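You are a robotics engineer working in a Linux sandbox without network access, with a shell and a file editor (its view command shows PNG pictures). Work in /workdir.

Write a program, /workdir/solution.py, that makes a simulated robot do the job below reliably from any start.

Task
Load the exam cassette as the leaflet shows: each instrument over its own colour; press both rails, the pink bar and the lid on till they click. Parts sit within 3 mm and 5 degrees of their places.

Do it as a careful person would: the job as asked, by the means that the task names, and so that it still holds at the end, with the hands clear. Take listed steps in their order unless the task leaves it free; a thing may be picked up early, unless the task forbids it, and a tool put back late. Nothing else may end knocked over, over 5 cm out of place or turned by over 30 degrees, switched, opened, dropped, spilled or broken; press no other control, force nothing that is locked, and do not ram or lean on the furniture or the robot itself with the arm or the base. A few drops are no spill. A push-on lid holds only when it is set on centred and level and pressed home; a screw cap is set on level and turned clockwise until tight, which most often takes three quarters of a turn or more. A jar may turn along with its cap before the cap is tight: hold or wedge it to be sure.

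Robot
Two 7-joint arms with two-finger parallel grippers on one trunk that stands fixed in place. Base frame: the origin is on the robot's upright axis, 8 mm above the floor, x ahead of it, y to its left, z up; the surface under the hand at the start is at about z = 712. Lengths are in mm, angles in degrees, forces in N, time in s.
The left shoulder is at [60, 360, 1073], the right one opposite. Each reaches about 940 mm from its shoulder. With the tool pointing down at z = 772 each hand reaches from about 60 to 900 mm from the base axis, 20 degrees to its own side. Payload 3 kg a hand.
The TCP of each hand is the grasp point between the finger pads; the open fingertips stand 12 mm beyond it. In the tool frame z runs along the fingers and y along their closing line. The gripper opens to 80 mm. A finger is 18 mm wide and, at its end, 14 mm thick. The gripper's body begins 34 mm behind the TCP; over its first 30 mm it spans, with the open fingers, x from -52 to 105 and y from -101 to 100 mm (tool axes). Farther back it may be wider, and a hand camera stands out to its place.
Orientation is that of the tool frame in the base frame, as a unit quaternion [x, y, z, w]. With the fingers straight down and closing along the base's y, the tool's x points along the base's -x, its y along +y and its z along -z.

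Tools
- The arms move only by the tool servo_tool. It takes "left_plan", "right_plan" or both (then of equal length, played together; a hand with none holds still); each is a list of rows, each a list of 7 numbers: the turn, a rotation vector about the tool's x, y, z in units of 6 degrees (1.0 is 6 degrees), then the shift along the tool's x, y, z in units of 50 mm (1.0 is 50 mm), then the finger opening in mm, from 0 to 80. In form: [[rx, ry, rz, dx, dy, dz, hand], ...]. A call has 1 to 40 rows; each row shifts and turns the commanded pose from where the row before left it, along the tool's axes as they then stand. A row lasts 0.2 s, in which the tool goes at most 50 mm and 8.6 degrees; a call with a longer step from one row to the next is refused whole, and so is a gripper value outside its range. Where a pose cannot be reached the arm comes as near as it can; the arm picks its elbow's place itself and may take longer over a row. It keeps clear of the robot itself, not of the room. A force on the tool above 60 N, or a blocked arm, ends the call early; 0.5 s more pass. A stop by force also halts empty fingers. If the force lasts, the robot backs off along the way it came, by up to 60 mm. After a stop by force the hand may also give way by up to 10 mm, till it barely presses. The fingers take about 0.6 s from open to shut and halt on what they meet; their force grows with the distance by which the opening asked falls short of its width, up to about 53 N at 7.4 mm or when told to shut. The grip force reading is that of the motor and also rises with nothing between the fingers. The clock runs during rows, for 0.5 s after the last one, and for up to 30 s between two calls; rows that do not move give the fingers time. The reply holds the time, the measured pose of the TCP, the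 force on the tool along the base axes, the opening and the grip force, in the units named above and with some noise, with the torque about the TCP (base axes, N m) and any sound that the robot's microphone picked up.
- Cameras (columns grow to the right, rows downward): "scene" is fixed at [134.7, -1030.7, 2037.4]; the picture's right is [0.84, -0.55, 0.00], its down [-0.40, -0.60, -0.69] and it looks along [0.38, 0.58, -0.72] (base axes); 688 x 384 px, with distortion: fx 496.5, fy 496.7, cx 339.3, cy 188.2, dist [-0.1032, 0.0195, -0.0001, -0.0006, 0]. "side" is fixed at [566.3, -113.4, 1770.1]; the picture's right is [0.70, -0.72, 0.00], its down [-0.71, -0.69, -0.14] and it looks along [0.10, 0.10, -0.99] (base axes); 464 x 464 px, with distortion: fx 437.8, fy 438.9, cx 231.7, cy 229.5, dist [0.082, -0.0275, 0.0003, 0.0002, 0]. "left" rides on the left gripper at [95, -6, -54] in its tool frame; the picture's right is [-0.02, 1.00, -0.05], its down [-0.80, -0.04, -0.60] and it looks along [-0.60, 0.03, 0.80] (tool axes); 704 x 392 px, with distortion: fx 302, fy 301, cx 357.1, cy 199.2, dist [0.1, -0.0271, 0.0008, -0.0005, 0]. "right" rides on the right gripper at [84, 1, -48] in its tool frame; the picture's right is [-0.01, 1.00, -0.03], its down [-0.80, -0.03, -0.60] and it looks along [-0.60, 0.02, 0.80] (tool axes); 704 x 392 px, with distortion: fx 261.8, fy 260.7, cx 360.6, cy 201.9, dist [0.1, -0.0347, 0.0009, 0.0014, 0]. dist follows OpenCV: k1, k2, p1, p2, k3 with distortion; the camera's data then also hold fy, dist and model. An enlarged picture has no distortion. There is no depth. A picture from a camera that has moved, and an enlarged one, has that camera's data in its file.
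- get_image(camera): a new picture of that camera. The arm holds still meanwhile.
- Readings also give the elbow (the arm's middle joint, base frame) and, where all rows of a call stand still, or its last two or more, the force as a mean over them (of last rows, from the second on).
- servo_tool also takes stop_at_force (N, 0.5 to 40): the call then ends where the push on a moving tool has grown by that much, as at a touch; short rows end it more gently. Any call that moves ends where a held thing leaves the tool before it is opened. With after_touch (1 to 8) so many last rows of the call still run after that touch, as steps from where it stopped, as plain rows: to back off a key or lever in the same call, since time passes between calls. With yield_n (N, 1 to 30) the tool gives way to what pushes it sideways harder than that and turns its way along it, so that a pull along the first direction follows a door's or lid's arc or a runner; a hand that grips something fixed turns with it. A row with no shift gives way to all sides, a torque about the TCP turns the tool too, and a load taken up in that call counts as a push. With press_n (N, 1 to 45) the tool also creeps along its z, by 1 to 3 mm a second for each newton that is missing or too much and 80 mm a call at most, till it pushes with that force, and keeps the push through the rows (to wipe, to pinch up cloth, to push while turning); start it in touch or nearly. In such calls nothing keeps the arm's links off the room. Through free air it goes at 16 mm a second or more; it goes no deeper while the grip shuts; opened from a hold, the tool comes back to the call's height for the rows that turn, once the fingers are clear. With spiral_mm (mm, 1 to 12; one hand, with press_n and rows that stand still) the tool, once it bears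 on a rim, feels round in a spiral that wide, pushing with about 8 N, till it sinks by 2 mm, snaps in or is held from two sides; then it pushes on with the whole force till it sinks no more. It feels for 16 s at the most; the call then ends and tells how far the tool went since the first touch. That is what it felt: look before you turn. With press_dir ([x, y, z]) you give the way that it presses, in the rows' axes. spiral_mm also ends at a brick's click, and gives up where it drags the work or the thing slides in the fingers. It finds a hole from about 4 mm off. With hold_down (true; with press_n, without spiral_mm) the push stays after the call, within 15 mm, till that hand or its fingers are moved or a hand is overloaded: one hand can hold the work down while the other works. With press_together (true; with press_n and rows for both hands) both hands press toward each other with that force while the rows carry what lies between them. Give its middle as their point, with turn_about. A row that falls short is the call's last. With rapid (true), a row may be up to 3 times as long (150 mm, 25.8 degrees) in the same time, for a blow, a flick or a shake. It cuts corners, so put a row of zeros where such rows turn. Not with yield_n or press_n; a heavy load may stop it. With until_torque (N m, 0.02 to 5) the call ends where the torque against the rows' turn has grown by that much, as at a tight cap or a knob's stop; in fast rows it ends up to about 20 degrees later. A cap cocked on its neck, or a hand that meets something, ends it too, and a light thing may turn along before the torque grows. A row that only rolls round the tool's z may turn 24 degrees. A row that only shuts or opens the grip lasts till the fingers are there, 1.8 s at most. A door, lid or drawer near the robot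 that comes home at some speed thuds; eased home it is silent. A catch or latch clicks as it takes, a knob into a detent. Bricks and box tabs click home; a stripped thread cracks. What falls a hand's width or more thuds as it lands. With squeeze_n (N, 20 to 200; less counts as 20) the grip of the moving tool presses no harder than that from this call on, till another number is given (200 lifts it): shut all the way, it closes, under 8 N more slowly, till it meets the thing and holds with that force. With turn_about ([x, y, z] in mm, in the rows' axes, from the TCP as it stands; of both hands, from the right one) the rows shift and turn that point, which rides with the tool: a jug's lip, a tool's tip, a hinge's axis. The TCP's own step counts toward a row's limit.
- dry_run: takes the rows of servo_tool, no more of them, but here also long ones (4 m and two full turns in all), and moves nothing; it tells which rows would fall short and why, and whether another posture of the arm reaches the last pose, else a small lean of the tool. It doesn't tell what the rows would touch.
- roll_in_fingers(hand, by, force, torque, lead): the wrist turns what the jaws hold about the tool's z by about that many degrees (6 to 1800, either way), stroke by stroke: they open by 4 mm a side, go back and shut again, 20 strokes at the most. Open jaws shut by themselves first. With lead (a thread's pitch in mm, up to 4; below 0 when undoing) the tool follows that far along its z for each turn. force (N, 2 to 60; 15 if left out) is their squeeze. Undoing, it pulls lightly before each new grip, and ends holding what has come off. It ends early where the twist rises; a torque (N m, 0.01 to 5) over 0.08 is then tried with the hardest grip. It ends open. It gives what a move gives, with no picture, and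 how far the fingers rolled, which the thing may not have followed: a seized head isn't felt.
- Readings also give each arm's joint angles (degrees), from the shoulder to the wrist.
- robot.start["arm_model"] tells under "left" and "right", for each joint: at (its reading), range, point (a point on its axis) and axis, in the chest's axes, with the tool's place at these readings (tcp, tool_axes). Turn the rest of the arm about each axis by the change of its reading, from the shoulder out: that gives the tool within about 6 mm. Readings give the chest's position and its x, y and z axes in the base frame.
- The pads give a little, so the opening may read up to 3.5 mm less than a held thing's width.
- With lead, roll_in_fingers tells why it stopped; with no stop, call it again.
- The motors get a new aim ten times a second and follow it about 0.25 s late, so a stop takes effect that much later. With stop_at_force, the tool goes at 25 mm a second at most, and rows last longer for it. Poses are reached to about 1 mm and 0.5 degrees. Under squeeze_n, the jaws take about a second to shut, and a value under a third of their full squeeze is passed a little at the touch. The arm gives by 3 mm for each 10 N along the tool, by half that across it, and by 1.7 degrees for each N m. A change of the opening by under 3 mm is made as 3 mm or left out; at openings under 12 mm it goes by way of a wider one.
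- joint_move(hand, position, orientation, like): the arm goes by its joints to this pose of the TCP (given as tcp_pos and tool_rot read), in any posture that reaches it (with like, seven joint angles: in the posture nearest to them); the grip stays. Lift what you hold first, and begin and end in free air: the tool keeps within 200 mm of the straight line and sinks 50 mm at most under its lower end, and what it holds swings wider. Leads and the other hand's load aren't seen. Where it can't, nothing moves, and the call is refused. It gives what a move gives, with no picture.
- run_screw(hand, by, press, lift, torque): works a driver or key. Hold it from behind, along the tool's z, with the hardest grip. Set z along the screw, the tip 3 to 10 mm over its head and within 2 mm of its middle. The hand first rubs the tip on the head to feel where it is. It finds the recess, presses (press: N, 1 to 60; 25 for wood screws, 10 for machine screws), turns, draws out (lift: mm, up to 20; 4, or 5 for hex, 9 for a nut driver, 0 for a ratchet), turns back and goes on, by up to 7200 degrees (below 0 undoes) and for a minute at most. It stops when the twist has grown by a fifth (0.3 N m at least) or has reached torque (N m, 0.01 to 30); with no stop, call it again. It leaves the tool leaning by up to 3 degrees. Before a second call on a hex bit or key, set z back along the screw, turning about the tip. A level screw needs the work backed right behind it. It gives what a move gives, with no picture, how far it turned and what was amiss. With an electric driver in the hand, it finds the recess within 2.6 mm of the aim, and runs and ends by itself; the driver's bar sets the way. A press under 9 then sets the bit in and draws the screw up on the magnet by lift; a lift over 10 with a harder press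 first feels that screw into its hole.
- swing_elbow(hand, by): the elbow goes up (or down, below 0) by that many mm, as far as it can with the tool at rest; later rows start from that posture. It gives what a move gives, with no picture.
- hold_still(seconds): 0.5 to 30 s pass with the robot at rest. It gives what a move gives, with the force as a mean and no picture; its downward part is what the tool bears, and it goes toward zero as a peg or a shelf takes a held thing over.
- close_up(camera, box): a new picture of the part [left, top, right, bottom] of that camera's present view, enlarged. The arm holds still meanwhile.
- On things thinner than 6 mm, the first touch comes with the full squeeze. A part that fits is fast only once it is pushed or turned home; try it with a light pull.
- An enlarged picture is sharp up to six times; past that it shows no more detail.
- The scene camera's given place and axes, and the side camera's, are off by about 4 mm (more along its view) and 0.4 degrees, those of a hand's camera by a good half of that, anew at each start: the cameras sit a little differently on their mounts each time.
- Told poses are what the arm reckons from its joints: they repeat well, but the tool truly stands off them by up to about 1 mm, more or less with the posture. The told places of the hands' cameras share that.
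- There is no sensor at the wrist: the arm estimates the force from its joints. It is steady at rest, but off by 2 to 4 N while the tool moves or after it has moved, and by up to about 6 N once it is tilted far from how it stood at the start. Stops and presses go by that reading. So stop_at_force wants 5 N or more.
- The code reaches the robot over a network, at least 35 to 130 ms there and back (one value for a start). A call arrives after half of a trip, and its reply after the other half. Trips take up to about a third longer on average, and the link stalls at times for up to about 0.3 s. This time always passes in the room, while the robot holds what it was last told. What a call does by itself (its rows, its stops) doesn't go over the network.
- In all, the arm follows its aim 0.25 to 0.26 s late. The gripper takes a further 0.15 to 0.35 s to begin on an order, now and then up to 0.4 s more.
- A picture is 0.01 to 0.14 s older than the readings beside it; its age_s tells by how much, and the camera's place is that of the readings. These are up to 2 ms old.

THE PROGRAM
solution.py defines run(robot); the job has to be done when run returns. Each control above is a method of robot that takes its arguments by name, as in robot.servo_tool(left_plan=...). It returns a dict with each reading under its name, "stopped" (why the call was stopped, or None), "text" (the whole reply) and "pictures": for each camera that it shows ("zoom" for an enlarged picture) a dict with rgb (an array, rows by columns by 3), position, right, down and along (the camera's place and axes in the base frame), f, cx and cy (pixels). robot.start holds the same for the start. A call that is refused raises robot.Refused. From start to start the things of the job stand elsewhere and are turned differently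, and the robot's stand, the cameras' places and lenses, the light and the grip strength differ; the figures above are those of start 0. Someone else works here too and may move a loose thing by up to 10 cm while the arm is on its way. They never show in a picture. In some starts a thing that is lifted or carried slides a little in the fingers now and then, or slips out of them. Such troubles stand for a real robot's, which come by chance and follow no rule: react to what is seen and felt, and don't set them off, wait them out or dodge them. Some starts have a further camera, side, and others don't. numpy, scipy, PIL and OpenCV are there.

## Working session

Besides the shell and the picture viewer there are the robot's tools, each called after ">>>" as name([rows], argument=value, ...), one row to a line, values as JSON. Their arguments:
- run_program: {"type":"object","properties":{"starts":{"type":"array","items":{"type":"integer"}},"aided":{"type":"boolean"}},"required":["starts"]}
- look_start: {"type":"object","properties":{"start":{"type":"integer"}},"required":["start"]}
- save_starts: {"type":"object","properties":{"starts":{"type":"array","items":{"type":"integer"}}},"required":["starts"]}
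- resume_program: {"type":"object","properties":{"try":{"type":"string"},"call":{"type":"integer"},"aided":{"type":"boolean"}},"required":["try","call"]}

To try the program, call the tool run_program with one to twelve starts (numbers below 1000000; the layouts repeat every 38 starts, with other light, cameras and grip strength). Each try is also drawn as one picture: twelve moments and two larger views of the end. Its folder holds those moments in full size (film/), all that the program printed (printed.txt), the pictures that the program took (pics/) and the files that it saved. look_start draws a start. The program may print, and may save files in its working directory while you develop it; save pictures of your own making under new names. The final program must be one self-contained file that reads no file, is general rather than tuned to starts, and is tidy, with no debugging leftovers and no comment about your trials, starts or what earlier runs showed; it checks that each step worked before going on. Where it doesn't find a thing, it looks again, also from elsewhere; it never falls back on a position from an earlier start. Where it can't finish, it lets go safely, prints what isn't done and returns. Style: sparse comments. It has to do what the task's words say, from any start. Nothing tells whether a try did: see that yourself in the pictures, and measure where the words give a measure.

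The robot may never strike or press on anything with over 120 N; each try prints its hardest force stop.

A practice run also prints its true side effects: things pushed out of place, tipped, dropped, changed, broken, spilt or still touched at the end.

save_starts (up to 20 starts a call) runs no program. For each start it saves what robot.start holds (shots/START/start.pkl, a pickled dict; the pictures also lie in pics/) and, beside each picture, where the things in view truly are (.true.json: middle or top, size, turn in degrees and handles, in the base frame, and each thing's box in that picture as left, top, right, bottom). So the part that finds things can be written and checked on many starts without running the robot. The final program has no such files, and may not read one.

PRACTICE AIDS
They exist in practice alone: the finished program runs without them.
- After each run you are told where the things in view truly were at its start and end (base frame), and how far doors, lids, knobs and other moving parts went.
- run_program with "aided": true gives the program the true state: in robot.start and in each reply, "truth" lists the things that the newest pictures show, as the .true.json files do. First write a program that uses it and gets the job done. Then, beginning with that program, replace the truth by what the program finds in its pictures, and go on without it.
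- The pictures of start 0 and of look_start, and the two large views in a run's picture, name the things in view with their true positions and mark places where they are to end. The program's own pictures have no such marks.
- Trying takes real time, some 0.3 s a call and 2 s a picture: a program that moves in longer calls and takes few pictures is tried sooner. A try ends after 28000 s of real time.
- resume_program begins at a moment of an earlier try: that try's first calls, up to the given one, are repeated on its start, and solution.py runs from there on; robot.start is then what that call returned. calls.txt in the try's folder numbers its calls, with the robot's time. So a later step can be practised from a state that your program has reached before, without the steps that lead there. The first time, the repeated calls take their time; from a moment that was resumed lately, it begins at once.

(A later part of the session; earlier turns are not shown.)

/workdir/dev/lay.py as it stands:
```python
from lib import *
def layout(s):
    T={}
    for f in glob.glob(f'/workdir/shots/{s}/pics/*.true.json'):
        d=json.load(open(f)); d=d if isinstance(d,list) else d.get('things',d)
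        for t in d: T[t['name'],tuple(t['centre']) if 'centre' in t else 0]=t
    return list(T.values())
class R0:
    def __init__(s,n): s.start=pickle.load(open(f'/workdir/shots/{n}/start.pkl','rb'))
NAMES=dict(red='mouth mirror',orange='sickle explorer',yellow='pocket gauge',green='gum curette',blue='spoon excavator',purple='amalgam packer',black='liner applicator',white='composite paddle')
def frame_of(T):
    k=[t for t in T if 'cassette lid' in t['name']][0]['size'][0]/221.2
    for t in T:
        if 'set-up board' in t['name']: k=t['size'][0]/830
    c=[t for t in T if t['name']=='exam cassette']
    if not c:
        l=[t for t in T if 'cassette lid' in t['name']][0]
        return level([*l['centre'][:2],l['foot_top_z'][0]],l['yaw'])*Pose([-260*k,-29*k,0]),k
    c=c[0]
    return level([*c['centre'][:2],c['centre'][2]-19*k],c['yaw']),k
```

```bash
cd /workdir; sed -n 1,420p src/g_job.py
```

```text
# ---------------------------------------------------------------- knowing where things are

FREE, PLANAR, IN_HAND = (9, 9, 9, 15, 8, 8), (9, 9, 0.01, 0.01, 0.01, 5), (6, 0.5, 3, 1, 6, 0.7)
SLIDES = grid((0, 4), (0, 10, -10, 22, -22), (0, 8, -8))


class Bench:
    """The two arms, and what their cameras have shown of the kit."""

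    def __init__(self, robot):
        self.arms = [Arm(robot, "right"), Arm(robot, "left")]
        self.busy, self.cassette, self.home, self.parts = None, None, None, []
        self.floor = 800

    def other(self, arm):
        return self.arms[arm is self.arms[0]]

    def go(self, arm, pose):
        if self.busy is not arm:
            self.other(arm).park(self.floor)
            self.busy = arm
        if arm.wound_up and not arm.load:
            arm.park(self.floor)
        arm.travel(pose, self.floor)

    def look(self, targets, distance, yaws):
        """One view of each target, all taken by the arm and from the side that suit best."""
        options = []
        for arm, yaw in itertools.product(self.arms, yaws):
            strains, poses = zip(*[arm.view_pose(target, distance, yaw, self.floor) for target in targets])
            change = abs(arm.twist(arm.pose)[1] - arm.twist(poses[0])[1]) / 200 + (arm is not self.busy)
            options.append((max(strains) + change + norm(targets[0] - arm.shoulder) / 150, arm, poses))
        strain, arm, poses = min(options, key=first)
        views = []
        for pose in poses if strain < np.inf else ():
            arm.opening = 80
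            self.go(arm, pose)
            views.append(arm.shoot())
        return views

    def loose(self, but=None):
        return [part for part in self.parts if part.pose is not None and part.seat is None and part is not but]

    def covers(self, but=None):
        return [(self.cassette.blocks, self.cassette.pose)] + [
            (part.blocks, self.cassette.pose * part.seat) for part in self.cassette.contents if part is not but]

    def obstacles(self, but=None):
        combs = grid((-48, -37, 37, 48), range(-16, 17, 4), [6]) * self.cassette.scale
        racks = [part.origin(combs) for part in self.parts if not part.clicks and part.origin is not None]
        return np.vstack([self.cassette.rim(), self.cassette.filling(), *racks, *[part.pose(part.hull) for part in self.loose(but)]])

    def calibrate(self, arm, rough):
        """Measures the cassette from four sides, together with how the arm's camera really sits."""
        views, seen = [], []
        strip = rough.pose(grid((-115, 115), (-65, 65), (-10, 20)))
        for yaw, distance, lean in ((-60, 190, 0), (0, 260, 22), (60, 190, 0), (0, 170, 0)):
            yaw += heading(arm.outward(rough.pose.p) if yaw else rough.pose.y)
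            self.go(arm, arm.view_pose(rough.pose.p, distance, yaw, self.floor, lean)[1])
            views.append(arm.shoot(strip))
            seen.append(spot_strip(views[-1], rough.pose.p, 180))
        orders = [tuple(found.order) for found in seen[::-1] if found]
        sightings = [(view, found) for view, found in zip(views, seen)
                     if found and tuple(found.order) == max(orders, key=orders.count)]
        if len(sightings) < 2:
            return None
        middle, _ = crossing([view for view, _ in sightings], [found.pose(Z * FLOOR) for _, found in sightings])
        view, found = sightings[-1]
        start = Pose(middle - Z * FLOOR, found.pose.R)
        size = found.scale * norm(middle - view.pose.p) / norm(found.pose(Z * FLOOR) - view.pose.p)
        fingers = arm.shoot(arm.pose(grid((-12, 12), (-62, 62), (-12, 16))))
        fingers.tool = None

        def unpack(x):
            arm.camera.fix[:] = x[5:]
            return start.nudged([*x[:3], 0, 0, x[3]]), size * (1 + x[4] / 100)

        def misses(x):
            pose, scale = unpack(x)
            return np.concatenate([all_misses(matches, pose, scale / cassette.scale), all_misses([pads] * 3, arm.pose)])

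        x = np.zeros(11)
        for window in (7, 5, 5, 3, 2, 1, 0.7):
            cassette = Cassette(*unpack(x), found.order)
            matches = match_all(cassette, cassette.pose, views, window)
            pads = Match(fingers, finger_pads(arm.gap), arm.pose, window)
            x = solve(misses, x, vec(10, 10, 15, 3, 4, 2.5, 2.5, 4, 0.25, 0.25, 0.25), window * 0.6)
        cassette = Cassette(*unpack(x), found.order)
        if agreement(matches, cassette.pose) > 0.75:
            return cassette
        arm.camera.fix[:] = 0
        return None

    def find_cassette(self):
        waiting = list(self.arms)
        for x, y in ((620, -130), (620, 130), (560, -330), (560, 330), (480, -60), (620, -130), (620, 130)):
            scout = self.arms[y > 0]
            self.go(scout, Pose((x, y, 1020), aim(0)))
            found = spot_strip(scout.shoot(), vec(x + 150, y, 725), 400)
            while found and waiting:
                self.floor = found.pose.p[2] + 70
                found = self.calibrate(waiting[0], found)
                if found:
                    waiting.pop(0)
                    self.adopt(found)
            if not waiting:
                return
        raise Stuck("the cassette is not to be seen")

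    def adopt(self, cassette):
        known = self.cassette
        if known and norm(known.pose.p - cassette.pose.p) < 4:
            pose = level((known.pose.p + cassette.pose.p) / 2, heading(known.pose.x + cassette.pose.x))
            cassette = Cassette(pose, (known.scale + cassette.scale) / 2, cassette.order)
            self.home = None
        self.cassette, self.home = cassette, self.home or cassette.pose
        self.floor = self.home.p[2] + RIM + 12

    def sweep(self, turned=0):
        """Views of the whole board."""
        stations = [(-260, -10), (-260, -150), (0, -150), (0, 0), (260, -150), (260, 20)]
        return [view for x, y in stations for view in self.look([self.home((x, y, 0))], 280, [heading(self.home.y) + turned])]

    def sightings(self, part, views):
        """The likeliest places of the part in the views, the best first."""
        height = self.home.p[2] + (part.stand if part.clicks else 12)
        found = []
        for view in views:
            eye, ray = view.pose.p, view.pose.z
            for score, pose in spot(view, part, eye + ray * (height - eye[2]) / ray[2], 280):
                place = self.home.local(pose.p)
                printed = (abs(self.cassette.pose.local(pose.p)[:2]) < (100, 70)).all()
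                on_lid = any(isinstance(lid, Lid) and norm(lid.pose.p - pose.p) < 130 for lid in self.loose(part))
                along_rack = isinstance(part, Instrument) and abs(pose.x @ self.home.x) > 0.95
                doubt = 0.6 * printed + 0.4 * on_lid + 0.3 * along_rack
                if abs(place[0]) < 520 and -300 < place[1] < 170:
                    found.append((doubt - score * (-unit(pose.p - eye)[2]) ** 0.5, pose))
        places = []
        for _, pose in sorted(found, key=first):
            if all((abs(other.local(pose.p)) > np.maximum(0.6 * part.half, 18)).any() for other in places):
                places.append(pose)
        return places

    def track_cassette(self, views, covers=(), poses=None):
        pose, share = fit(self.cassette, poses or [self.cassette.pose], views, PLANAR, covers)
        if share > 0.48:
            self.cassette.pose = pose
        return share > 0.48

    def check_cassette(self):
        cassette = self.cassette
        for distance, turned in ((210, 0), (330, 0), (330, 45), (330, -45)):
            for view in self.look([cassette.pose.p], distance, [heading(self.home.y) + turned]):
                if self.track_cassette([view]):
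                    return
                rail = Rail(cassette.scale)
                streaks = spot(view, rail, cassette.pose.p + Z * (12 if cassette.contents else FLOOR), 260)
                poses = [level((*(pose * seat.inv()).p[:2], cassette.pose.p[2]), heading(pose.x * (pose.x @ cassette.pose.x)))
                         for _, pose in streaks for seat in rail.seats]
                strip = spot_strip(view, cassette.pose.p, 260)
                if self.track_cassette([view], poses=[strip.pose] + poses if strip else poses):
                    return
        raise Stuck("the cassette is not to be seen")

    def inspect(self, part, guess, again=True):
        """Measures the part from two sides, if it lies near guess."""
        sides = [guess.p + flat(axes(guess.x, Z)[:, 1]) * part.distance * s for s in (-0.28, 0.28)]
        views = self.look(sides, part.distance, (heading(guess.x), heading(-guess.x)))
        if not views:
            return False
        if norm(guess.p - self.cassette.pose.p) < 110:
            self.track_cassette(views, [(part.blocks, guess)])
            railed = isinstance(part, Instrument) and len(self.cassette.contents) >= 2
            pose = railed and part.bedded(views, self.cassette.pose * part.seats[0])
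            if pose:
                self.note(part, pose)
                return True
        taken = [self.cassette.pose(other.seat.p) for other in self.cassette.contents if other is not part]
        starts = itertools.chain([guess], guesses(part, views, guess.p, part.half.max() + 110))
        starts = (pose for pose in starts if all(norm(pose.p - place) > 10 for place in taken))
        pose, share = fit(part, itertools.islice(starts, 30), views, FREE, self.covers(part))
        if share < 0.6 or not self.could_lie(pose):
            return False
        self.note(part, pose)
        if again and (norm(pose.p - guess.p) > 35 or abs(pose.x @ guess.x) < 0.9):
            return self.inspect(part, part.pose, False)
        for other in self.loose(part):
            if norm(other.pose.p - pose.p) < part.half[0] + 15:
                beside, share = fit(other, [other.pose], views, FREE, [*self.covers(), (part.blocks, pose)])
                if share > 0.7 and norm(beside.p - other.pose.p) < 8:
                    self.note(other, beside)
        return True

    def could_lie(self, pose):
        """Tells a part from the print on the cassette's floor."""
        place = self.cassette.pose.local(pose.p)
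        return (FLOOR + 3 if (abs(place[:2]) < (100, 80)).all() else -9) < place[2] < 70

    def note(self, part, pose):
        for twin in self.loose(part):
            if twin.name == part.name and norm(twin.pose.p - pose.p) < 16:
                twin.pose = None if part.pose is None or norm(part.pose.p - pose.p) < 16 else part.pose
        part.pose = part.settled(pose)
        if part.origin is None or norm(pose.p - part.origin.p) < 8:
            part.origin = Pose(pose.p, axes(flat(part.pose.x), Z))
        under = self.cassette.pose
        if isinstance(part, Lid) and abs(under.local(pose.p) - part.seats[0].p)[2] < 3.5 and pose.z[2] > 0.9996:
            self.cassette.pose = level((*pose.p[:2], under.p[2]), heading(pose.y * (pose.y @ under.x)))

    def locate(self, part):
        if part.pose is not None and self.inspect(part, part.pose):
            return
        for turned in (0, 50, -50):
            if any(self.inspect(part, guess) for guess in self.sightings(part, self.sweep(turned))[:4]):
                return
        raise Stuck(f"the {part.name} is not to be seen")

    def check_hold(self, arm, views, give=IN_HAND):
        """Measures how the load sits in the fingers."""
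        part = arm.load
        if isinstance(part, Instrument):
            shift, clearness = part.slide(views, arm.pose * arm.hold)
            shift *= clearness > 0.07
            arm.hold += arm.hold.x * shift
            return abs(shift) <= 3.5
        starts = (arm.pose.nudged([x, 0, z, 0, pitch, 0]) * arm.hold for z, pitch, x in SLIDES)
        pose, share = fit(part, starts, views, give, enough=part.plain, windows=(4, 2.5, 1.5, 0.8))
        if share > 0.5:
            arm.hold = arm.pose.inv() * pose
        return share > 0.5


# ---------------------------------------------------------------- the job

class Job(Bench):
    PULL = 130

    def survey(self):
        self.find_cassette()
        scale, order = self.cassette.scale, list(self.cassette.order)
        self.work = self.home * Pose(-Y * self.PULL * scale)
        instruments = [Instrument(scale, colour, SLOTS[order.index(i)]) for i, colour in enumerate(COLOURS)]
        self.parts = [Rail(scale), Rail(scale), *instruments, Bar(scale), Lid(scale)]
        views = self.sweep()
        for part in self.parts[::-1]:
            twins = sum(other.name == part.name for other in self.loose())
            for pose in self.sightings(part, views)[twins:twins + 1]:
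                part.pose = pose if part.clicks or pose.x @ self.home.y > 0 else pose * HALF_TURN

    def free_seats(self, part):
        taken = [other.seat.p for other in self.cassette.contents]
        return [seat * way for seat in part.seats for way in part.turns if all(norm(seat.p - p) > 1 for p in taken)]

    def goals(self, part, cassette):
        return [cassette * seat + Z * part.drop for seat in self.free_seats(part)]

    def clears_board(self, tool):
        return tool(HAND_CORNERS)[:, 2].min() > self.home.p[2] + 5

    def plan(self, part, pose, goals):
        """The best way to bring the part from pose to one of the goals: (cost, goal's index, arm, tool pose, width)."""
        obstacles = self.obstacles(part)
        obstacles = obstacles[np.argsort(norm(obstacles - pose.p))[:3000]]
        onward, holds = (self.best_goal, part.holds) if is_upright(pose) else (self.best_goal_passed, (72, 94))
        best = (np.inf, None, None, None, None)
        for cost, tool, width in part.grasps(pose, holds):
            if cost >= best[0]:
                break
            if not self.clears_board(tool):
                continue
            cost += 4 * max(0, -clearance(tool, obstacles, width + 5))
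            for arm in self.arms:
                taking = cost + arm.strain(tool) + 0.4 * (arm is not self.busy)
                if taking < best[0]:
                    placing, index = onward(arm, tool.inv() * pose, goals)
                    best = min(best, (taking + placing, index, arm, tool, width), key=first)
        return best

    def best_goal(self, arm, hold, goals):
        """The (cost, index) of the goal that suits this hold best."""
        rim = self.cassette.rim()
        costs = []
        for rank, goal in enumerate(goals):
            tool = goal * hold.inv()
            strain = arm.strain(tool) if self.clears_board(tool) else np.inf
            costs.append(strain + 0.1 * rank if strain < np.inf and clearance(tool, rim) > 3 else np.inf)
        return min(zip(costs, itertools.count()), default=(np.inf, None))

    def best_goal_passed(self, giver, hold, goals):
        """The same for a load that goes by way of the other hand."""
        (giving, taking), taker = self.passing(giver, hold), self.other(giver)
        cost, index = self.best_goal(taker, taking.inv() * giving * hold, goals)
        return cost + giver.strain(giving) + taker.strain(taking), index

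    def spots(self, part):
        """Free places on the board from which one arm can take the part to its seat."""
        scale = self.cassette.scale
        places = [self.home * Pose((x * side * scale, y * scale, part.stand))
                  for y in (-173, -135) for x in (232, 280) for side in (-1, 1)]
        room = abs(part.hull).max(0)[:2] + (5, 22)
        if isinstance(part, (Instrument, Lid)):
            places = [other.origin for other in self.parts if type(other) is type(part) and other.origin is not None]
            room[1] -= 12
        places.sort(key=lambda pose: norm(pose.p - part.pose.p))
        others = np.vstack([other.pose(other.hull) for other in self.loose(part)] + [self.work(self.cassette.hull)])
        rated = [(round(self.plan(part, pose, self.goals(part, self.work))[0] / 2, 0), pose) for pose in places
                 if not (abs(pose.local(others)[:, :2]) < room).all(1).any()]
        return [pose * way for cost, pose in sorted(rated, key=first) if cost < np.inf for way in part.turns]

    def pick(self, part, arm, tool, width):
        grip = part.pose.inv() * tool
        room = clearance(tool, self.obstacles(part), width + 5)
        arm.opening = width + np.clip(5 + room, 5, part.play)
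        self.go(arm, tool + Z * 40)
        pose, share = fit(part, [part.pose], [arm.shoot()], PLANAR, self.covers(), windows=(3, 1.5, 0.8))
        if share < 0.45:
            raise Mishap(f"the {part.name} is no longer where it was")
        tool = pose * grip
        arm.move(tool + axes(tool.y, Z)[:, 2] * 20)
        short = arm.feel(tool)
        if short > 7:
            raise Mishap(f"something is in the way of the {part.name}")
        if arm.stopped:
            arm.move(arm.pose + Z * 0.7)
        elif abs(short) > 0.6:
            arm.move(tool)
        opening = arm.opening
        arm.fingers(0, part.squeeze)
        if not -2.5 < arm.gap - width < 4:
            arm.fingers(opening)
            raise Mishap(f"the fingers missed the {part.name}")
        arm.carry(part, pose)

    def let_go(self, arm, play):
        part = arm.load
        part.pose = arm.pose * arm.hold
        arm.fingers(arm.gap + play)
        self.withdraw(arm)

    def withdraw(self, arm):
        arm.move(arm.raised(arm.pose, self.floor), 12)

    def put_down(self, arm, goal):
        self.go(arm, goal * arm.hold.inv() + Z * 25)
        self.check_hold(arm, [arm.shoot()])
        arm.move(goal * arm.hold.inv() + Z * 14)
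        arm.feel(goal * arm.hold.inv() + Z * -6, 2)
        self.let_go(arm, arm.load.play)

    def passing(self, giver, hold):
        """Poses of both tools at which the other hand takes the load by its other two faces."""
        near = self.home(-Y * 150)
        middle = vec(near[0] - near[1] * self.home.x[0] / self.home.x[1], 0, self.floor + 62)
        down = unit(-Y * giver.sign - Z)
        top = unit(-Y * giver.sign + Z)
        R = axes(np.cross(top if hold.z[1] > -0.5 else -top, down), down)
        tool = Pose(middle - R @ hold.p, R)
        return tool, self.taking(tool * hold, tool.x, top)

    def taking(self, pose, away, top):
        face = max((pose.z, -pose.z, pose.y, -pose.y), key=lambda normal: normal @ top)
        over = Pose(pose.p, axes(-pose.x * (pose.x @ away), face))
        return over * Pose((48 * self.cassette.scale, 0, TIP - 3.5), FACING_DOWN)

    def hand_over(self, giver):
        """Gives the load a quarter turn by passing it to the other hand."""
        part, taker = giver.load, self.other(giver)
        self.withdraw(giver)
        self.check_hold(giver, [giver.shoot()], (6, 0.5, 3, 15, 6, 0.7))
        giving, taking = self.passing(giver, giver.hold)
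        self.go(giver, giving)
        self.busy, taker.opening = None, 40
        taker.travel(taking * Pose((60, 0, -110)), self.floor)
        taker.move(taking * Pose(-Z * 50), 25)
        self.check_hold(giver, [giver.shoot(), taker.shoot()], (6, 3, 3, 15, 6, 2))
        taking = self.taking(giver.pose * giver.hold, giver.pose.x, -taking.z)
        taker.move(taking * Pose(-Z * 25))
        if taker.feel(taking) < 3:
            taker.fingers(0)
        if not 8 < taker.gap < 2 * part.half[1:].max() + 2:
            taker.fingers(40)
            taker.move(taking * Pose((60, 0, -110)), 25)
            raise Mishap(f"the other hand missed the {part.name}")
        taker.carry(part, giver.pose * giver.hold)
        giver.fingers(45)
        giver.move(giver.pose * Pose(-Z * 35))
        giver.move(giver.pose * Pose((60, 0, -90)), 25)
        return taker

    def take(self, part, goals):
        """Picks the part up for one of the goals, if it can; gives the arm that holds it and the goal's index."""
        _, index, arm, tool, width = self.plan(part, part.pose, goals)
        if arm:
            self.pick(part, arm, tool, width)
            arm = arm if is_upright(part.pose) else self.hand_over(arm)
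        return arm, index

    def set_aside(self, part):
        spots = self.spots(part)
        if part.pose.z[2] < -0.7:
            spots = [spot * Pose(Z * (part.half[1] - part.stand), turn(X * roll)) for spot in spots for roll in (90, -90)]
        arm, index = self.take(part, spots)
        if not arm:
            raise Stuck(f"the {part.name} is out of reach")
        self.put_down(arm, spots[index])

    def hover(self, arm, seat, height):
        self.go(arm, self.cassette.pose * seat * arm.hold.inv() + Z * height)
        return self.measure(arm, seat)

    def measure(self, arm, seat, points=None):
        """Measures the load and its seat, and gives the tool pose that joins them."""
        view = arm.shoot(points)
        if not self.check_hold(arm, [view]):
            raise Mishap(f"the {arm.load.name} sits badly in the fingers")
        if not isinstance(arm.load, Lid) and not self.track_cassette([view], [(arm.load.blocks, arm.pose * arm.hold)]):
            raise Mishap("the cassette is no longer where it was")
        return self.cassette.pose * seat * arm.hold.inv()

    def lay_in(self, arm, seat):
```

```bash
cd /workdir; sed -n 421,900p src/g_job.py; cat dev/x_rub.py; cat dev/ed.py; cat dev/debug.py
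```

```text
        """Lowers an instrument over its notches as far as there is room for the fingers."""
        part = arm.load
        tool = self.hover(arm, seat, 40)
        around = np.vstack([self.cassette.rim(), self.cassette.filling()])
        height = next((h for h in range(34, 0, -1) if clearance(tool + Z * (h - 1), around, arm.gap + 4) < 0.8), 1)
        arm.feel(tool + Z * height)
        height = (arm.pose.p - tool.p)[2] + 1.5 if arm.stopped else height
        tool = self.measure(arm, seat, (self.cassette.pose * seat)(grid((-55, 55), (-45, 45), (0, height))))
        arm.settle(tool + Z * height, 0.15)
        self.let_go(arm, 4)
        part.pose = self.cassette.pose * seat

    def set_on(self, arm, seat):
        """Sets a part on its seat, with no more of a push than the grip can bear."""
        part = arm.load
        entry = max(RIM * part.scale - seat.p[2] + part.stand, 0) + 4
        for aside in (0 * X, 0 * X, X, -X, 0.8 * Y, -0.8 * Y):
            tool = self.hover(arm, seat, entry + 8) + self.cassette.pose.R @ aside
            arm.settle(tool + Z * entry)
            if entry > 25 and arm.feel(tool + Z * 11) < 2:
                arm.settle(tool + Z * 11)
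            if not arm.stopped and arm.feel(tool + Z * -3, 2) < 7:
                if not arm.clicked:
                    arm.press(12)
                arm.press(2)
                arm.move(arm.pose + Z * 0.8)
                self.let_go(arm, 10)
                part.clicked, part.pressed = arm.clicked, False
                return
        raise Mishap(f"the {part.name} does not go on")

    def touch(self, part, face, opening):
        """Sets the fingertips on face, a pose on top of the part; gives the arm and whether they got there."""
        face = level(part.pose(Z * part.half[2]), heading(part.pose.x)) * face
        options = []
        for arm, yaw, lean in itertools.product(self.arms, (0, 180), (0, 0.1, 0.2)):
            tool = Pose(face.p, aim(heading(face.x) + yaw, arm.outward(face.p) * lean - face.z)) * Pose(-Z * TIP)
            strain = arm.strain(tool) if clearance(tool, self.cassette.rim()) > 3 else np.inf
            options.append((strain + 20 * lean + (arm is not self.busy), arm, tool))
        strain, arm, tool = min(options, key=first)
        if strain == np.inf:
            raise Mishap(f"the {part.name} is out of reach")
        arm.opening, arm.clicked = opening, False
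        self.go(arm, tool + Z * 20)
        return arm, arm.feel(tool + Z * -5, 2) < 9

    def press_home(self, part):
        """Presses on the part with the shut fingers until it clicks."""
        arm, there = self.touch(part, Pose(), 0)
        if there:
            for force in (12, 22, 32, 39, 45, 53):
                if not arm.clicked:
                    arm.press(force)
            arm.press(2)
        self.withdraw(arm)
        part.clicked, part.pressed = arm.clicked, True

    def shove(self, part, distance):
        """Slides an instrument along its notches under the fingertips."""
        arm, there = self.touch(part, level(X * -distance / 2, 90), 28)
        if there:
            arm.follow([arm.pose] * 2 + arm.path(arm.pose, arm.pose + part.pose.x * distance, 1), press_n=4)
        self.withdraw(arm)

    def tumble(self, part, way):
        """Rolls an instrument onto its next facet, toward its y or -y, with the edge of the fingertips."""
        inward = np.sign(part.seat.p[0])
        arm, there = self.touch(part, Pose(Y * -inward, turn(X * inward * 20)) * level(Y * inward * 9, 90), 28)
        if there:
            across, down = (8, 3.2) if way == inward else (6.5, 1.8)
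            arm.move(arm.pose + part.pose.y * way * across + Z * -down, 1)
        self.withdraw(arm)

    def seat_under(self, part):
        """The free seat on which the part lies, if there is one."""
        pose = self.cassette.pose.inv() * part.pose
        return next((seat for seat in self.free_seats(part) if norm(flat(pose.p - seat.p)) < 2.8 and pose.p[2] - seat.p[2] < 4.5
                     and pose.x @ seat.x > 0.9975 and pose.z[2] > 0.99), None)

    def install(self, part):
        """Takes the part one step toward its seat; tells whether it is seen to be there."""
        self.locate(part)
        seat = self.seat_under(part)
        if seat and part.clicked == part.clicks:
            part.seat = seat
            self.cassette.contents.append(part)
            return True
        if seat and not part.pressed:
            self.press_home(part)
            return False
        if isinstance(part, Lid) and not seat:
            self.check_cassette()
        arm, index = self.take(part, self.goals(part, self.cassette.pose))
        if not arm:
            self.set_aside(part)
            return False
        if isinstance(part, Lid):
            self.floor = self.home.p[2] + RIM + 37
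        (self.set_on if part.clicks else self.lay_in)(arm, self.free_seats(part)[index])
        return False

    def rolls(self, instruments):
        """How far the loaded instruments have rolled, going by their working ends as seen from two sides."""
        middle = np.mean([part.pose(part.end[1]) for part in instruments], 0)
        views = []
        for aside in (-100, 100):
            self.look([middle + self.cassette.pose.x * aside], 160, [heading(self.cassette.pose.y)])
            views.append([self.busy.shoot(part.pose(grid((56, 89), (-13, 13), [0]))) for part in instruments])
        found = [part.roll(pair, part.pose) for part, pair in zip(instruments, zip(*views))]
        return [roll if clearness > 0.5 and abs(roll) > 20 else 0 for roll, clearness in found]

    def straighten(self, instruments):
        """Nudges one instrument that has rolled or slid in its notches; tells whether there was one."""
        for part, roll in zip(instruments, self.rolls(instruments)):
            back = part.pose.local(self.cassette.pose(part.seat.p))[0]
            if roll and part.tumbles < 4:
                part.tumbles += 1
                self.tumble(part, np.sign(roll))
                return True
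            if abs(back) > 1.8 and part.shoves < 3:
                part.shoves += 1
                self.shove(part, back + np.sign(back) / 2)
                return True
        return False

    def review(self, x):
        """Looks the instruments round x over: strays go off the list, and those that lie askew are put right."""
        cassette = self.cassette
        while True:
            views = self.look([cassette.pose((x + s, 0, 17)) for s in (-25, 25)], 180, [heading(cassette.pose.y)])
            if not self.track_cassette(views):
                raise Mishap("the cassette is no longer where it was")
            instruments = [part for part in cassette.contents if not part.clicks and part.seat.p[0] * x > 0]
            for part in instruments[:]:
                part.pose = part.bedded(views, cassette.pose * part.seat)
                if not part.pose:
                    part.pose, part.seat = cassette.pose * part.seat, None
                    cassette.contents.remove(part)
                    instruments.remove(part)
            if not (instruments and self.straighten(instruments)):
                return True

    def fetch_cassette(self):
        """Draws the cassette to the front of the board, where the fingers can come straight down into it."""
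        self.check_cassette()
        cassette = self.cassette
        if norm(cassette.pose.p - self.work.p) < 10 and cassette.pose.x @ self.work.x > 0.997:
            return True
        way = [cassette.pose + (self.work.p - cassette.pose.p) * t for t in (0.25, 0.5, 0.75)] + [self.work]
        for part in self.loose():
            points = part.pose(part.hull)
            inside = (abs(cassette.pose.local(part.pose.p)[:2]) < vec(107, 93) * cassette.scale).all()
            if not inside and any((abs(pose.local(points)[:, :2] + (0, 10)) < vec(114, 108) * cassette.scale).all(1).any()
                                  for pose in way):
                self.locate(part)
                self.set_aside(part)
                return False
        grips = [Pose(vec(0, -91.6, RIM - 3) * cassette.scale, way.R @ FACING_DOWN) for way in Part.turns]
        strain, arm, grip = min([(arm.strain(cassette.pose * grip) + arm.strain(self.work * grip) + (arm is not self.busy),
                                  arm, grip) for arm in self.arms for grip in grips], key=first)
        if strain == np.inf:
            raise Stuck("the cassette is out of reach")
        arm.opening = 16
        self.go(arm, cassette.pose * grip + Z * 30)
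        if self.track_cassette([arm.shoot()]) and arm.feel(cassette.pose * grip) < 4:
            arm.fingers(0)
            if 1 < arm.gap < 6:
                arm.follow(arm.path(arm.pose, self.work * cassette.pose.inv() * arm.pose, 5), stop_at_force=20)
                cassette.pose = level((*(arm.pose * grip.inv()).p[:2], cassette.pose.p[2]), heading(self.work.x))
            arm.fingers(16)
        self.withdraw(arm)
        return False

    def return_cassette(self):
        """Pushes the closed cassette back to where it stood."""
        lid, cassette = self.parts[-1], self.cassette
        distance = -self.home.local(cassette.pose.p)[1]
        if distance < 10:
            return True
        tool = Pose(cassette.pose((0, -96.5 * cassette.scale - 17, 28)), aim(heading(self.home.y)))
        end = tool + self.home.y * (distance + 8)
        arm = min(self.arms, key=lambda arm: arm.strain(end) + (arm is not self.busy))
        arm.opening = 80
        self.go(arm, tool + Z * 35)
        if arm.feel(tool) < 3:
            arm.follow(arm.path(arm.pose, end, 5), stop_at_force=20)
            lid.pose += self.home.y * (distance - (end.p - arm.pose.p) @ self.home.y)
            arm.move(arm.pose + self.home.y * -12)
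        self.withdraw(arm)
        self.locate(lid)
        return False

    def free_hands(self):
        for arm in self.arms:
            with contextlib.suppress(Mishap):
                if arm.load:
                    goals = [*self.spots(arm.load), arm.load.pose]
                    cost, index = self.best_goal(arm, arm.hold, goals)
                    if cost < np.inf:
                        self.put_down(arm, goals[index])
            if arm.load:
                with contextlib.suppress(Mishap):
                    arm.feel(arm.pose + Z * (self.home.p[2] - arm.pose.p[2]))
                    self.let_go(arm, 10)
            self.withdraw(arm)

    def until_done(self, step, *arguments):
        for _ in range(10):
            try:
                if step(*arguments):
                    return
            except Mishap as mishap:
                print(f"Trying again: {mishap}.")
                self.free_hands()
                if step in (self.install, self.review) and not self.parts[-1].clicked:
                    self.until_done(self.fetch_cassette)
        raise Stuck("a step kept failing")

    def do(self):
        self.survey()
        self.until_done(self.fetch_cassette)
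        rails = self.parts[:2]
        for rail in rails:
            self.locate(rail)
        self.parts[:2] = sorted(rails, key=lambda rail: self.plan(rail, rail.pose, self.goals(rail, self.work))[0])
        for part in self.parts[:-2]:
            self.until_done(self.install, part)
        for x in vec(48, -48) * self.cassette.scale:
            self.until_done(self.review, x)
        for part in self.parts:
            if part.seat is None:
                self.until_done(self.install, part)
        self.until_done(self.return_cassette)


def run(robot):
    job = Job(robot)
    try:
        job.do()
        print("The cassette is loaded and closed.")
    except (Stuck, Mishap, robot.Refused) as reason:
        missing = [part.name for part in job.parts if part.seat is None] if job.parts else ["everything"]
        print(f"Stopped: {reason}. Not done: {', '.join(missing) or 'putting the cassette back'}.")
        job.free_hands()
    for arm in job.arms:
        with contextlib.suppress(Mishap, robot.Refused):
            arm.travel(arm.rest, job.floor)
def _install(self, part, old=Job.install):
    if part is self.parts[10]: raise Stuck('experiment over')
    r = old(self, part)
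    if r and part is self.parts[9]:
        s = 1 if CALLS[0] % 2 else -1
        for p, a in zip(self.parts[2:10], (-1, -1, 0, 1, 0, 1, -1, -1)):
            if a: self.check_cassette(); p.pose = self.cassette.pose * p.seat; self.tumble(p, a * s)
    return r
Job.install = _install
P='/workdir/src/e_parts.py'; J='/workdir/src/g_job.py'; A='/workdir/src/c_arm.py'; F='/workdir/src/d_fit.py'; S='/workdir/src/f_find.py'; G='/workdir/src/a_geom.py'; C='/workdir/src/b_cam.py'; D='/workdir/dev/debug.py'
def sub(f,a,b):
    s=open(f).read(); assert s.count(a)==1,(f,a,s.count(a)); open(f,'w').write(s.replace(a,b))
def between(f,a,b,new):
    s=open(f).read(); assert s.count(a)==1,(f,a,s.count(a)); i=s.index(a); j=s.index(b,i+1) if b else len(s); open(f,'w').write(s[:i]+new+s[j:])


# ---- development only
import pickle, sys, traceback
np.set_printoptions(suppress=True, linewidth=200, precision=1)
LOG = dict(shots=[], fits=[], joints=[]); OUT = []; CALLS = [0]; JOB = [None]
_print = print
def say(*a): OUT.append(f'[{CALLS[0]}] ' + ' '.join(str(x) for x in a))
def print(*a): say('##', *a); _print(f'[{CALLS[0]}]', *a)
def _shoot(self, tool, gap, points=None, old=Camera.shoot):
    v = old(self, tool, gap, points); CALLS[0] += 1; v.n = CALLS[0]
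    LOG['shots'].append(dict(n=v.n, side=self.name, pic={a: b for a, b in v.lens.items() if a != 'rgb'}, p=tool.p, R=tool.R, gap=gap, fix=v.fix, zoom=points is not None))
    return v
Camera.shoot = _shoot
def _read(self, reply, old=Arm.read):
    if hasattr(self, 'pose'): CALLS[0] += 1
    old(self, reply)
    extra = [l[:170] for l in reply['text'].split('\n') if not l.startswith(('left_', 'right_', 'chest', 'clock', 'left joints', 'right joints')) and 'as much as was asked' not in l]
    LOG['joints'].append((CALLS[0], self.side, reply[self.side + '_joint angles'], self.pose.p, self.pose.R, reply[self.side + '_ft_force']))
    if extra and CALLS[0]: say('  text', self.side, extra, 'gap', self.gap)
Arm.read = _read
def _feel(self, pose, step=5, old=Arm.feel):
    r = old(self, pose, step); say('  feel', self.side, sys._getframe(1).f_code.co_name, round(r, 1), 'STOP' if self.stopped else '', (self.pose.p - pose.p) @ JOB[0].home.R); return r
Arm.feel = _feel
def _settle(self, pose, within=0.4, old=Arm.settle):
    n = CALLS[0]; old(self, pose, within); say('  settle', CALLS[0] - n, ' '.join(f'{v:.2f}' for v in (*pose.local(self.pose.p), turn_of(self.pose.R @ pose.R.T)[2])))
Arm.settle = _settle
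def _press(self, force, old=Arm.press):
    z = self.pose.p[2]; old(self, force); say('  press', force, round(self.pose.p[2] - z, 1), self.clicked, LOG['joints'][-1][-1])
Arm.press = _press
def _fingers(self, opening, squeeze=200, old=Arm.fingers):
    p = self.pose; old(self, opening, squeeze); say('  fingers', self.side, round(opening, 1), self.gap, p.local(self.pose.p), turn_of(self.pose.R @ p.R.T))
Arm.fingers = _fingers
def fit(shape, poses, views, give, covers=(), old=fit, **kw):
    used = []
    def gen():
        for p in poses: used.append(p); yield p
    pose, share = old(shape, gen(), views, give, covers, **kw)
    shape = getattr(shape, 'part', shape); name = getattr(shape, 'name', 'cassette'); who = sys._getframe(1).f_code.co_name
    d = used[0].inv() * pose if pose is not None else Pose()
    say('  fit', who, name, [v.n for v in views], f'{share:.2f} x{len(used)}', d.p, turn_of(d.R))
    LOG['fits'].append(dict(who=who, name=name, views=[v.n for v in views], share=share, starts=[(p.p, p.R) for p in used], pose=pose and (pose.p, pose.R), give=give, kw=kw, k=shape.scale,
                            covers=[(b, p.p, p.R) for b, p in covers], contents=[(c.name, c.seat.p, c.seat.R) for c in getattr(shape, 'contents', [])]))
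    return pose, share
def _slide(self, views, pose, old=Instrument.slide):
    r = old(self, views, pose); who = sys._getframe(1).f_code.co_name; say('  slide', who, self.name, [v.n for v in views], f'{r[0]:.1f} {r[1]:.2f}')
    LOG['fits'].append(dict(who=who, name=self.name, views=[v.n for v in views], share=r[1], starts=[(pose.p, pose.R)], pose=(pose.p + pose.x * r[0], pose.R), k=self.scale, covers=[])); return r
Instrument.slide = _slide
def _roll(self, views, pose, old=Instrument.roll):
    r = old(self, views, pose); j = JOB[0]; C = j.cassette.pose; tr = ''
    if TRUTH:
        n = 'mirror explorer gauge curette excavator packer applicator paddle'.split()[list(COLOURS).index(self.name.split()[0])]
        rails = [t['centre'] for t in TRUTH if 'rail' in t['name']]; me = [t['centre'] for t in TRUTH if n in t['name']]
        if me and len(rails) == 2: tr = f'true {(vec(*me[0]) - np.mean(rails, 0)) @ C.y - 10.9 * self.scale * (n == "mirror"):.1f}'
    say('  roll', self.name, [v.n for v in views], f'{r[0]:.0f} {r[1]:.2f} shift {C.local(pose.p)[1]:.1f}', tr)
    LOG['fits'].append(dict(who='tip', name=self.name, views=[v.n for v in views], e=1, pose=(pose.p, pose.R), k=self.scale, roll=r)); return r
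Instrument.roll = _roll
TRUTH = []
def _wrap(name, before=None, after=None):
    old = getattr(Job, name)
    def f(self, *a):
        if before: say(name, *before(self, *a))
        r = old(self, *a)
        if after: say(name, *after(self, r, *a))
        return r
    setattr(Job, name, f)
def _loc(j, pose): return 'none' if pose is None else f'{j.home.local(pose.p)} yaw {heading(pose.x) - heading(j.home.x):.0f} tilt {np.degrees(np.arccos(min(1, pose.z[2]))):.0f}'
_wrap('calibrate', after=lambda j, r, arm, _: (arm.side, r and (r.pose.p, round(heading(r.pose.x), 2), round(r.scale, 4), r.order), arm.camera.fix))
_wrap('survey', after=lambda j, r: [f'\n      {p.name} {_loc(j, p.pose)}' for p in j.parts])
_wrap('pick', lambda j, p, arm, tool, w: (p.name, _loc(j, p.pose), f'strain {arm.strain(tool):.1f}', arm.side, 'lean', round(norm(arm.twist(tool)[0])), 'yaw', round(arm.twist(tool)[1]), 'at', tool.local(p.pose.p)))
_wrap('seat_under', after=lambda j, r, p: (p.name, bool(r), *min(((j.cassette.pose.local(p.pose.p) - s.p, turn_of((j.cassette.pose * s * w).R.T @ p.pose.R)) for s in p.seats for w in p.turns), key=lambda e: norm(e[0]) + norm(e[1]))))
_wrap('shove', lambda j, p, s: (p.name, round(s, 1))); _wrap('tumble', lambda j, p, s: (p.name, s))
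_wrap('set_aside', lambda j, p: (p.name,)); _wrap('hand_over', lambda j, a: (a.side,))
_wrap('fetch_cassette', after=lambda j, r: (r, _loc(j, j.cassette.pose)))
_wrap('return_cassette', after=lambda j, r: (r, _loc(j, j.cassette.pose)))
_wrap('let_go', lambda j, arm, play: (arm.load.name, _loc(j, arm.pose * arm.hold)))
_wrap('do', lambda j: (JOB.__setitem__(0, j) or '',))
def _score(robot):
    j = JOB[0]; T = {}; k = j.cassette.scale
    for cam in robot.start['pictures']:
        for t in robot.get_image(camera=cam).get('truth') or []: T[t['name'], tuple(t['centre'])] = t
    get = lambda n: [t for t in T.values() if n in t['name']]
    ref = (get('exam cassette') or get('cassette lid'))[0]; yaw = ref['yaw'] + 90; yaw = heading(j.home.y) + wrap(yaw - heading(j.home.y), 180) - 90
    z0 = ref['centre'][2] - (19 if 'exam' in ref['name'] else 45) * k
    C = level((*ref['centre'][:2], z0), yaw); worst = []
    want = [(n, (x, 10.9 * (n == 'mirror'), 17.4)) for n, x in zip('mirror explorer gauge curette excavator packer applicator paddle'.split(), SLOTS)]
    for n, p in want + [('rail', (0, 42.5, 13.5)), ('rail', (0, -42.5, 13.5)), ('bar', (0, 0, 29.5)), ('lid', (0, 0, 45))]:
        e = min([(round(float(norm(C.local(vec(*t['centre'])) - vec(*p) * k)), 1), round(abs(wrap(t['yaw'] - yaw, 90)))) for t in get(n)], default=(-1, 0)); worst.append((*e, n))
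    say('SCORE', *sorted(worst)[::-1][:2], 'yaw', max(w[1] for w in worst), 'unseen', sum(w[0] < 0 for w in worst), 'home', j.home.local(C.p)[:2])
def run(robot, old=run):
    get = robot.get_image
    def get_image(**kw):
        r = get(**kw)
        if r.get('truth') and sys._getframe(5).f_code.co_name == 'review': TRUTH[:] = r['truth']
        return r
    robot.get_image = get_image
    try:
        old(robot)
        if robot.start.get('truth'): _score(robot)
    finally:
        open('trace.txt', 'w').write('\n'.join(OUT) + '\n'); pickle.dump(LOG, open('log.pkl', 'wb'))
```

```bash
cd /workdir; ls runs | tail -22; ls runs/038_start143 | head -20; cat dev/tum.py; cat dev/rolls.sh; cat dev/rep.py; cat dev/blk.py; ls /tmp/*.pkl /tmp/src_* 2>/dev/null; df -h /workdir | tail -1
```

```text
030_start132
030_start135
030_start136
030_start138
031_start126
032_start123
033_start139
033_start140
033_start143
033_start144
033_start145
034_start143
034_start145
035_start147
035_start150
036_start150
036_start151
037_start143
037_start150
037_start151
038_start143
038_start151
calls.txt
film
film.png
log.pkl
pics
printed.txt
solution.py
trace.txt
from lib import *
for st in sys.argv[2:]:
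    r=Run(sys.argv[1],st); J={j[0]:j for j in r.L['joints']}; T=open(r.dir+'/trace.txt').read().split('\n')
    for i,l in enumerate(T):
        if '] tumble' in l:
            n=int(re.match(r'\[(\d+)',next(x for x in T[i:] if 'feel' in x))[1]); fs=[f for f in r.fits if f['who']=='tip' and f['name']==' '.join(l.split()[2:4])]
            a=[f for f in fs if f['views'][0]<n]; b=[f for f in fs if f['views'][0]>n]
            if not a or not b: continue
            P=Pose(*a[-1]['pose']); w=float(l.split()[-1]); s=vec(w,1)
            e=lambda j:(min(P.local(Pose(j[3],j[4])(grid((-9,9),(-27,27),[TIP]))),key=lambda p:p[2])[1:]*s).round(1)
            print(st,l.split()[2][:3],int(w),J[n][1][0],*[f'{e(J[m])} F{((vec(*J[m][5])@P.R)[1:]*s).round()}' for m in range(n,n+2)],'rolled',wrap(a[-1]['roll'][0]-b[0]['roll'][0],180)*w,'cass',(P.local(b[0]['pose'][0])[:2]*(1,w)).round(1))
#!/bin/bash
for d in /workdir/runs/$1_start*; do echo -n "${d##*start}: "; grep -E "  roll|\] tumble|\] shove" $d/trace.txt | sed -E 's/^\[[0-9]+\] +//; s/ instrument//; s/\[[0-9]+, [0-9]+\] //; s/roll (...)[a-z]* ([-0-9]+) .*/\1\2/; s/tumble (...)[a-z]* (-?1).*/T\1\2/; s/shove (...)[a-z]* /S\1/' | tr '\n' ' ' ; echo; done
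# rep.py run [start]: the unusual lines of the traces
import sys,glob,re
for d in sorted(glob.glob(f'/workdir/runs/{sys.argv[1]}_start{sys.argv[2] if len(sys.argv)>2 else "*"}')):
    print('==',d.split('/')[-1]); low={}; seat=[]; k=0
    for l in open(d+'/trace.txt'):
        l=l.rstrip(); show=False
        m=re.search(r'fit (\w+) (.*?) \[.*?\] (\d\.\d\d) x(\d+) \[(.*?)\] \[(.*?)\]',l)
        if m:
            who,name,sh=m[1],m[2],float(m[3]); dp=max(abs(float(x)) for x in m[5].split()); dr=max(abs(float(x)) for x in m[6].split())
            low.setdefault(who,[]).append(sh)
            show=(who=='check_hold' and (dp>1.8 or dr>1.8 or sh<.5)) or (who=='track_cassette' and sh>.2 and (sh<.6 or dp>2.5)) or (who=='pick' and (sh<.65 or dp>2)) or (who=='inspect' and sh<.7) or (who=='bedded' and sh<.7)
        elif ' slide ' in l: show=abs(float(l.split()[-2]))>2 or float(l.split()[-1])<.08
        elif 'text' in l: show='heard: snap' not in l and 'touch' not in l and not re.search(r"\['stops so far[^']*'\]",l)
        elif '##' in l or 'SCORE' in l: show='loaded and closed' not in l
        elif 'feel' in l: show='STOP' in l and 'set_on' not in l and 'press_home' not in l and 'put_down' not in l
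        elif re.search('press 53',l): show=True
        elif 'seat_under' in l and 'True' in l:
            v=[float(x) for x in re.findall(r'-?\d+\.\d*',l)]; seat.append(f'{sum(x*x for x in v[:3])**.5:.1f}')
        if show:
            k+=1
            if k<12 or 'SCORE' in l: print('  ',re.sub(r'\s+',' ',l)[:190])

from lay import *
import lib
S=[]
for d in sorted(sum([glob.glob(f'/workdir/runs/{p}_start*') for p in '025,027,028,030,033,035,036'.split(',')],[])):
    run,st=d.split('/')[-1].split('_start'); tr=open(d+'/trace.txt').read()
    if 'survey' not in tr or st in [s[0] for s in S]: continue
    r=Run(run,st); n1=int(re.search(r'\[(\d+)\] survey',tr)[1]); n0=int(re.findall(r'\[(\d+)\] calibrate',tr)[-1])
    f=[f for f in r.fits if f['name']=='cassette'][0]
    S.append((st,[(r.view(n).lens,r.S[n]) for n in r.S if n0<n<=n1],f['starts'][0],f['k']))
pickle.dump(S,open('/tmp/sweeps.pkl','wb')); print(len(S))
/tmp/sweeps.pkl

/tmp/src_025:
a_geom.py
b_cam.py
c_arm.py
d_fit.py
e_parts.py
f_find.py
g_job.py

/tmp/src_028:
a_geom.py
b_cam.py
c_arm.py
d_fit.py
e_parts.py
f_find.py
g_job.py
/dev/vda        252G  5.3G   76G   7% /
```

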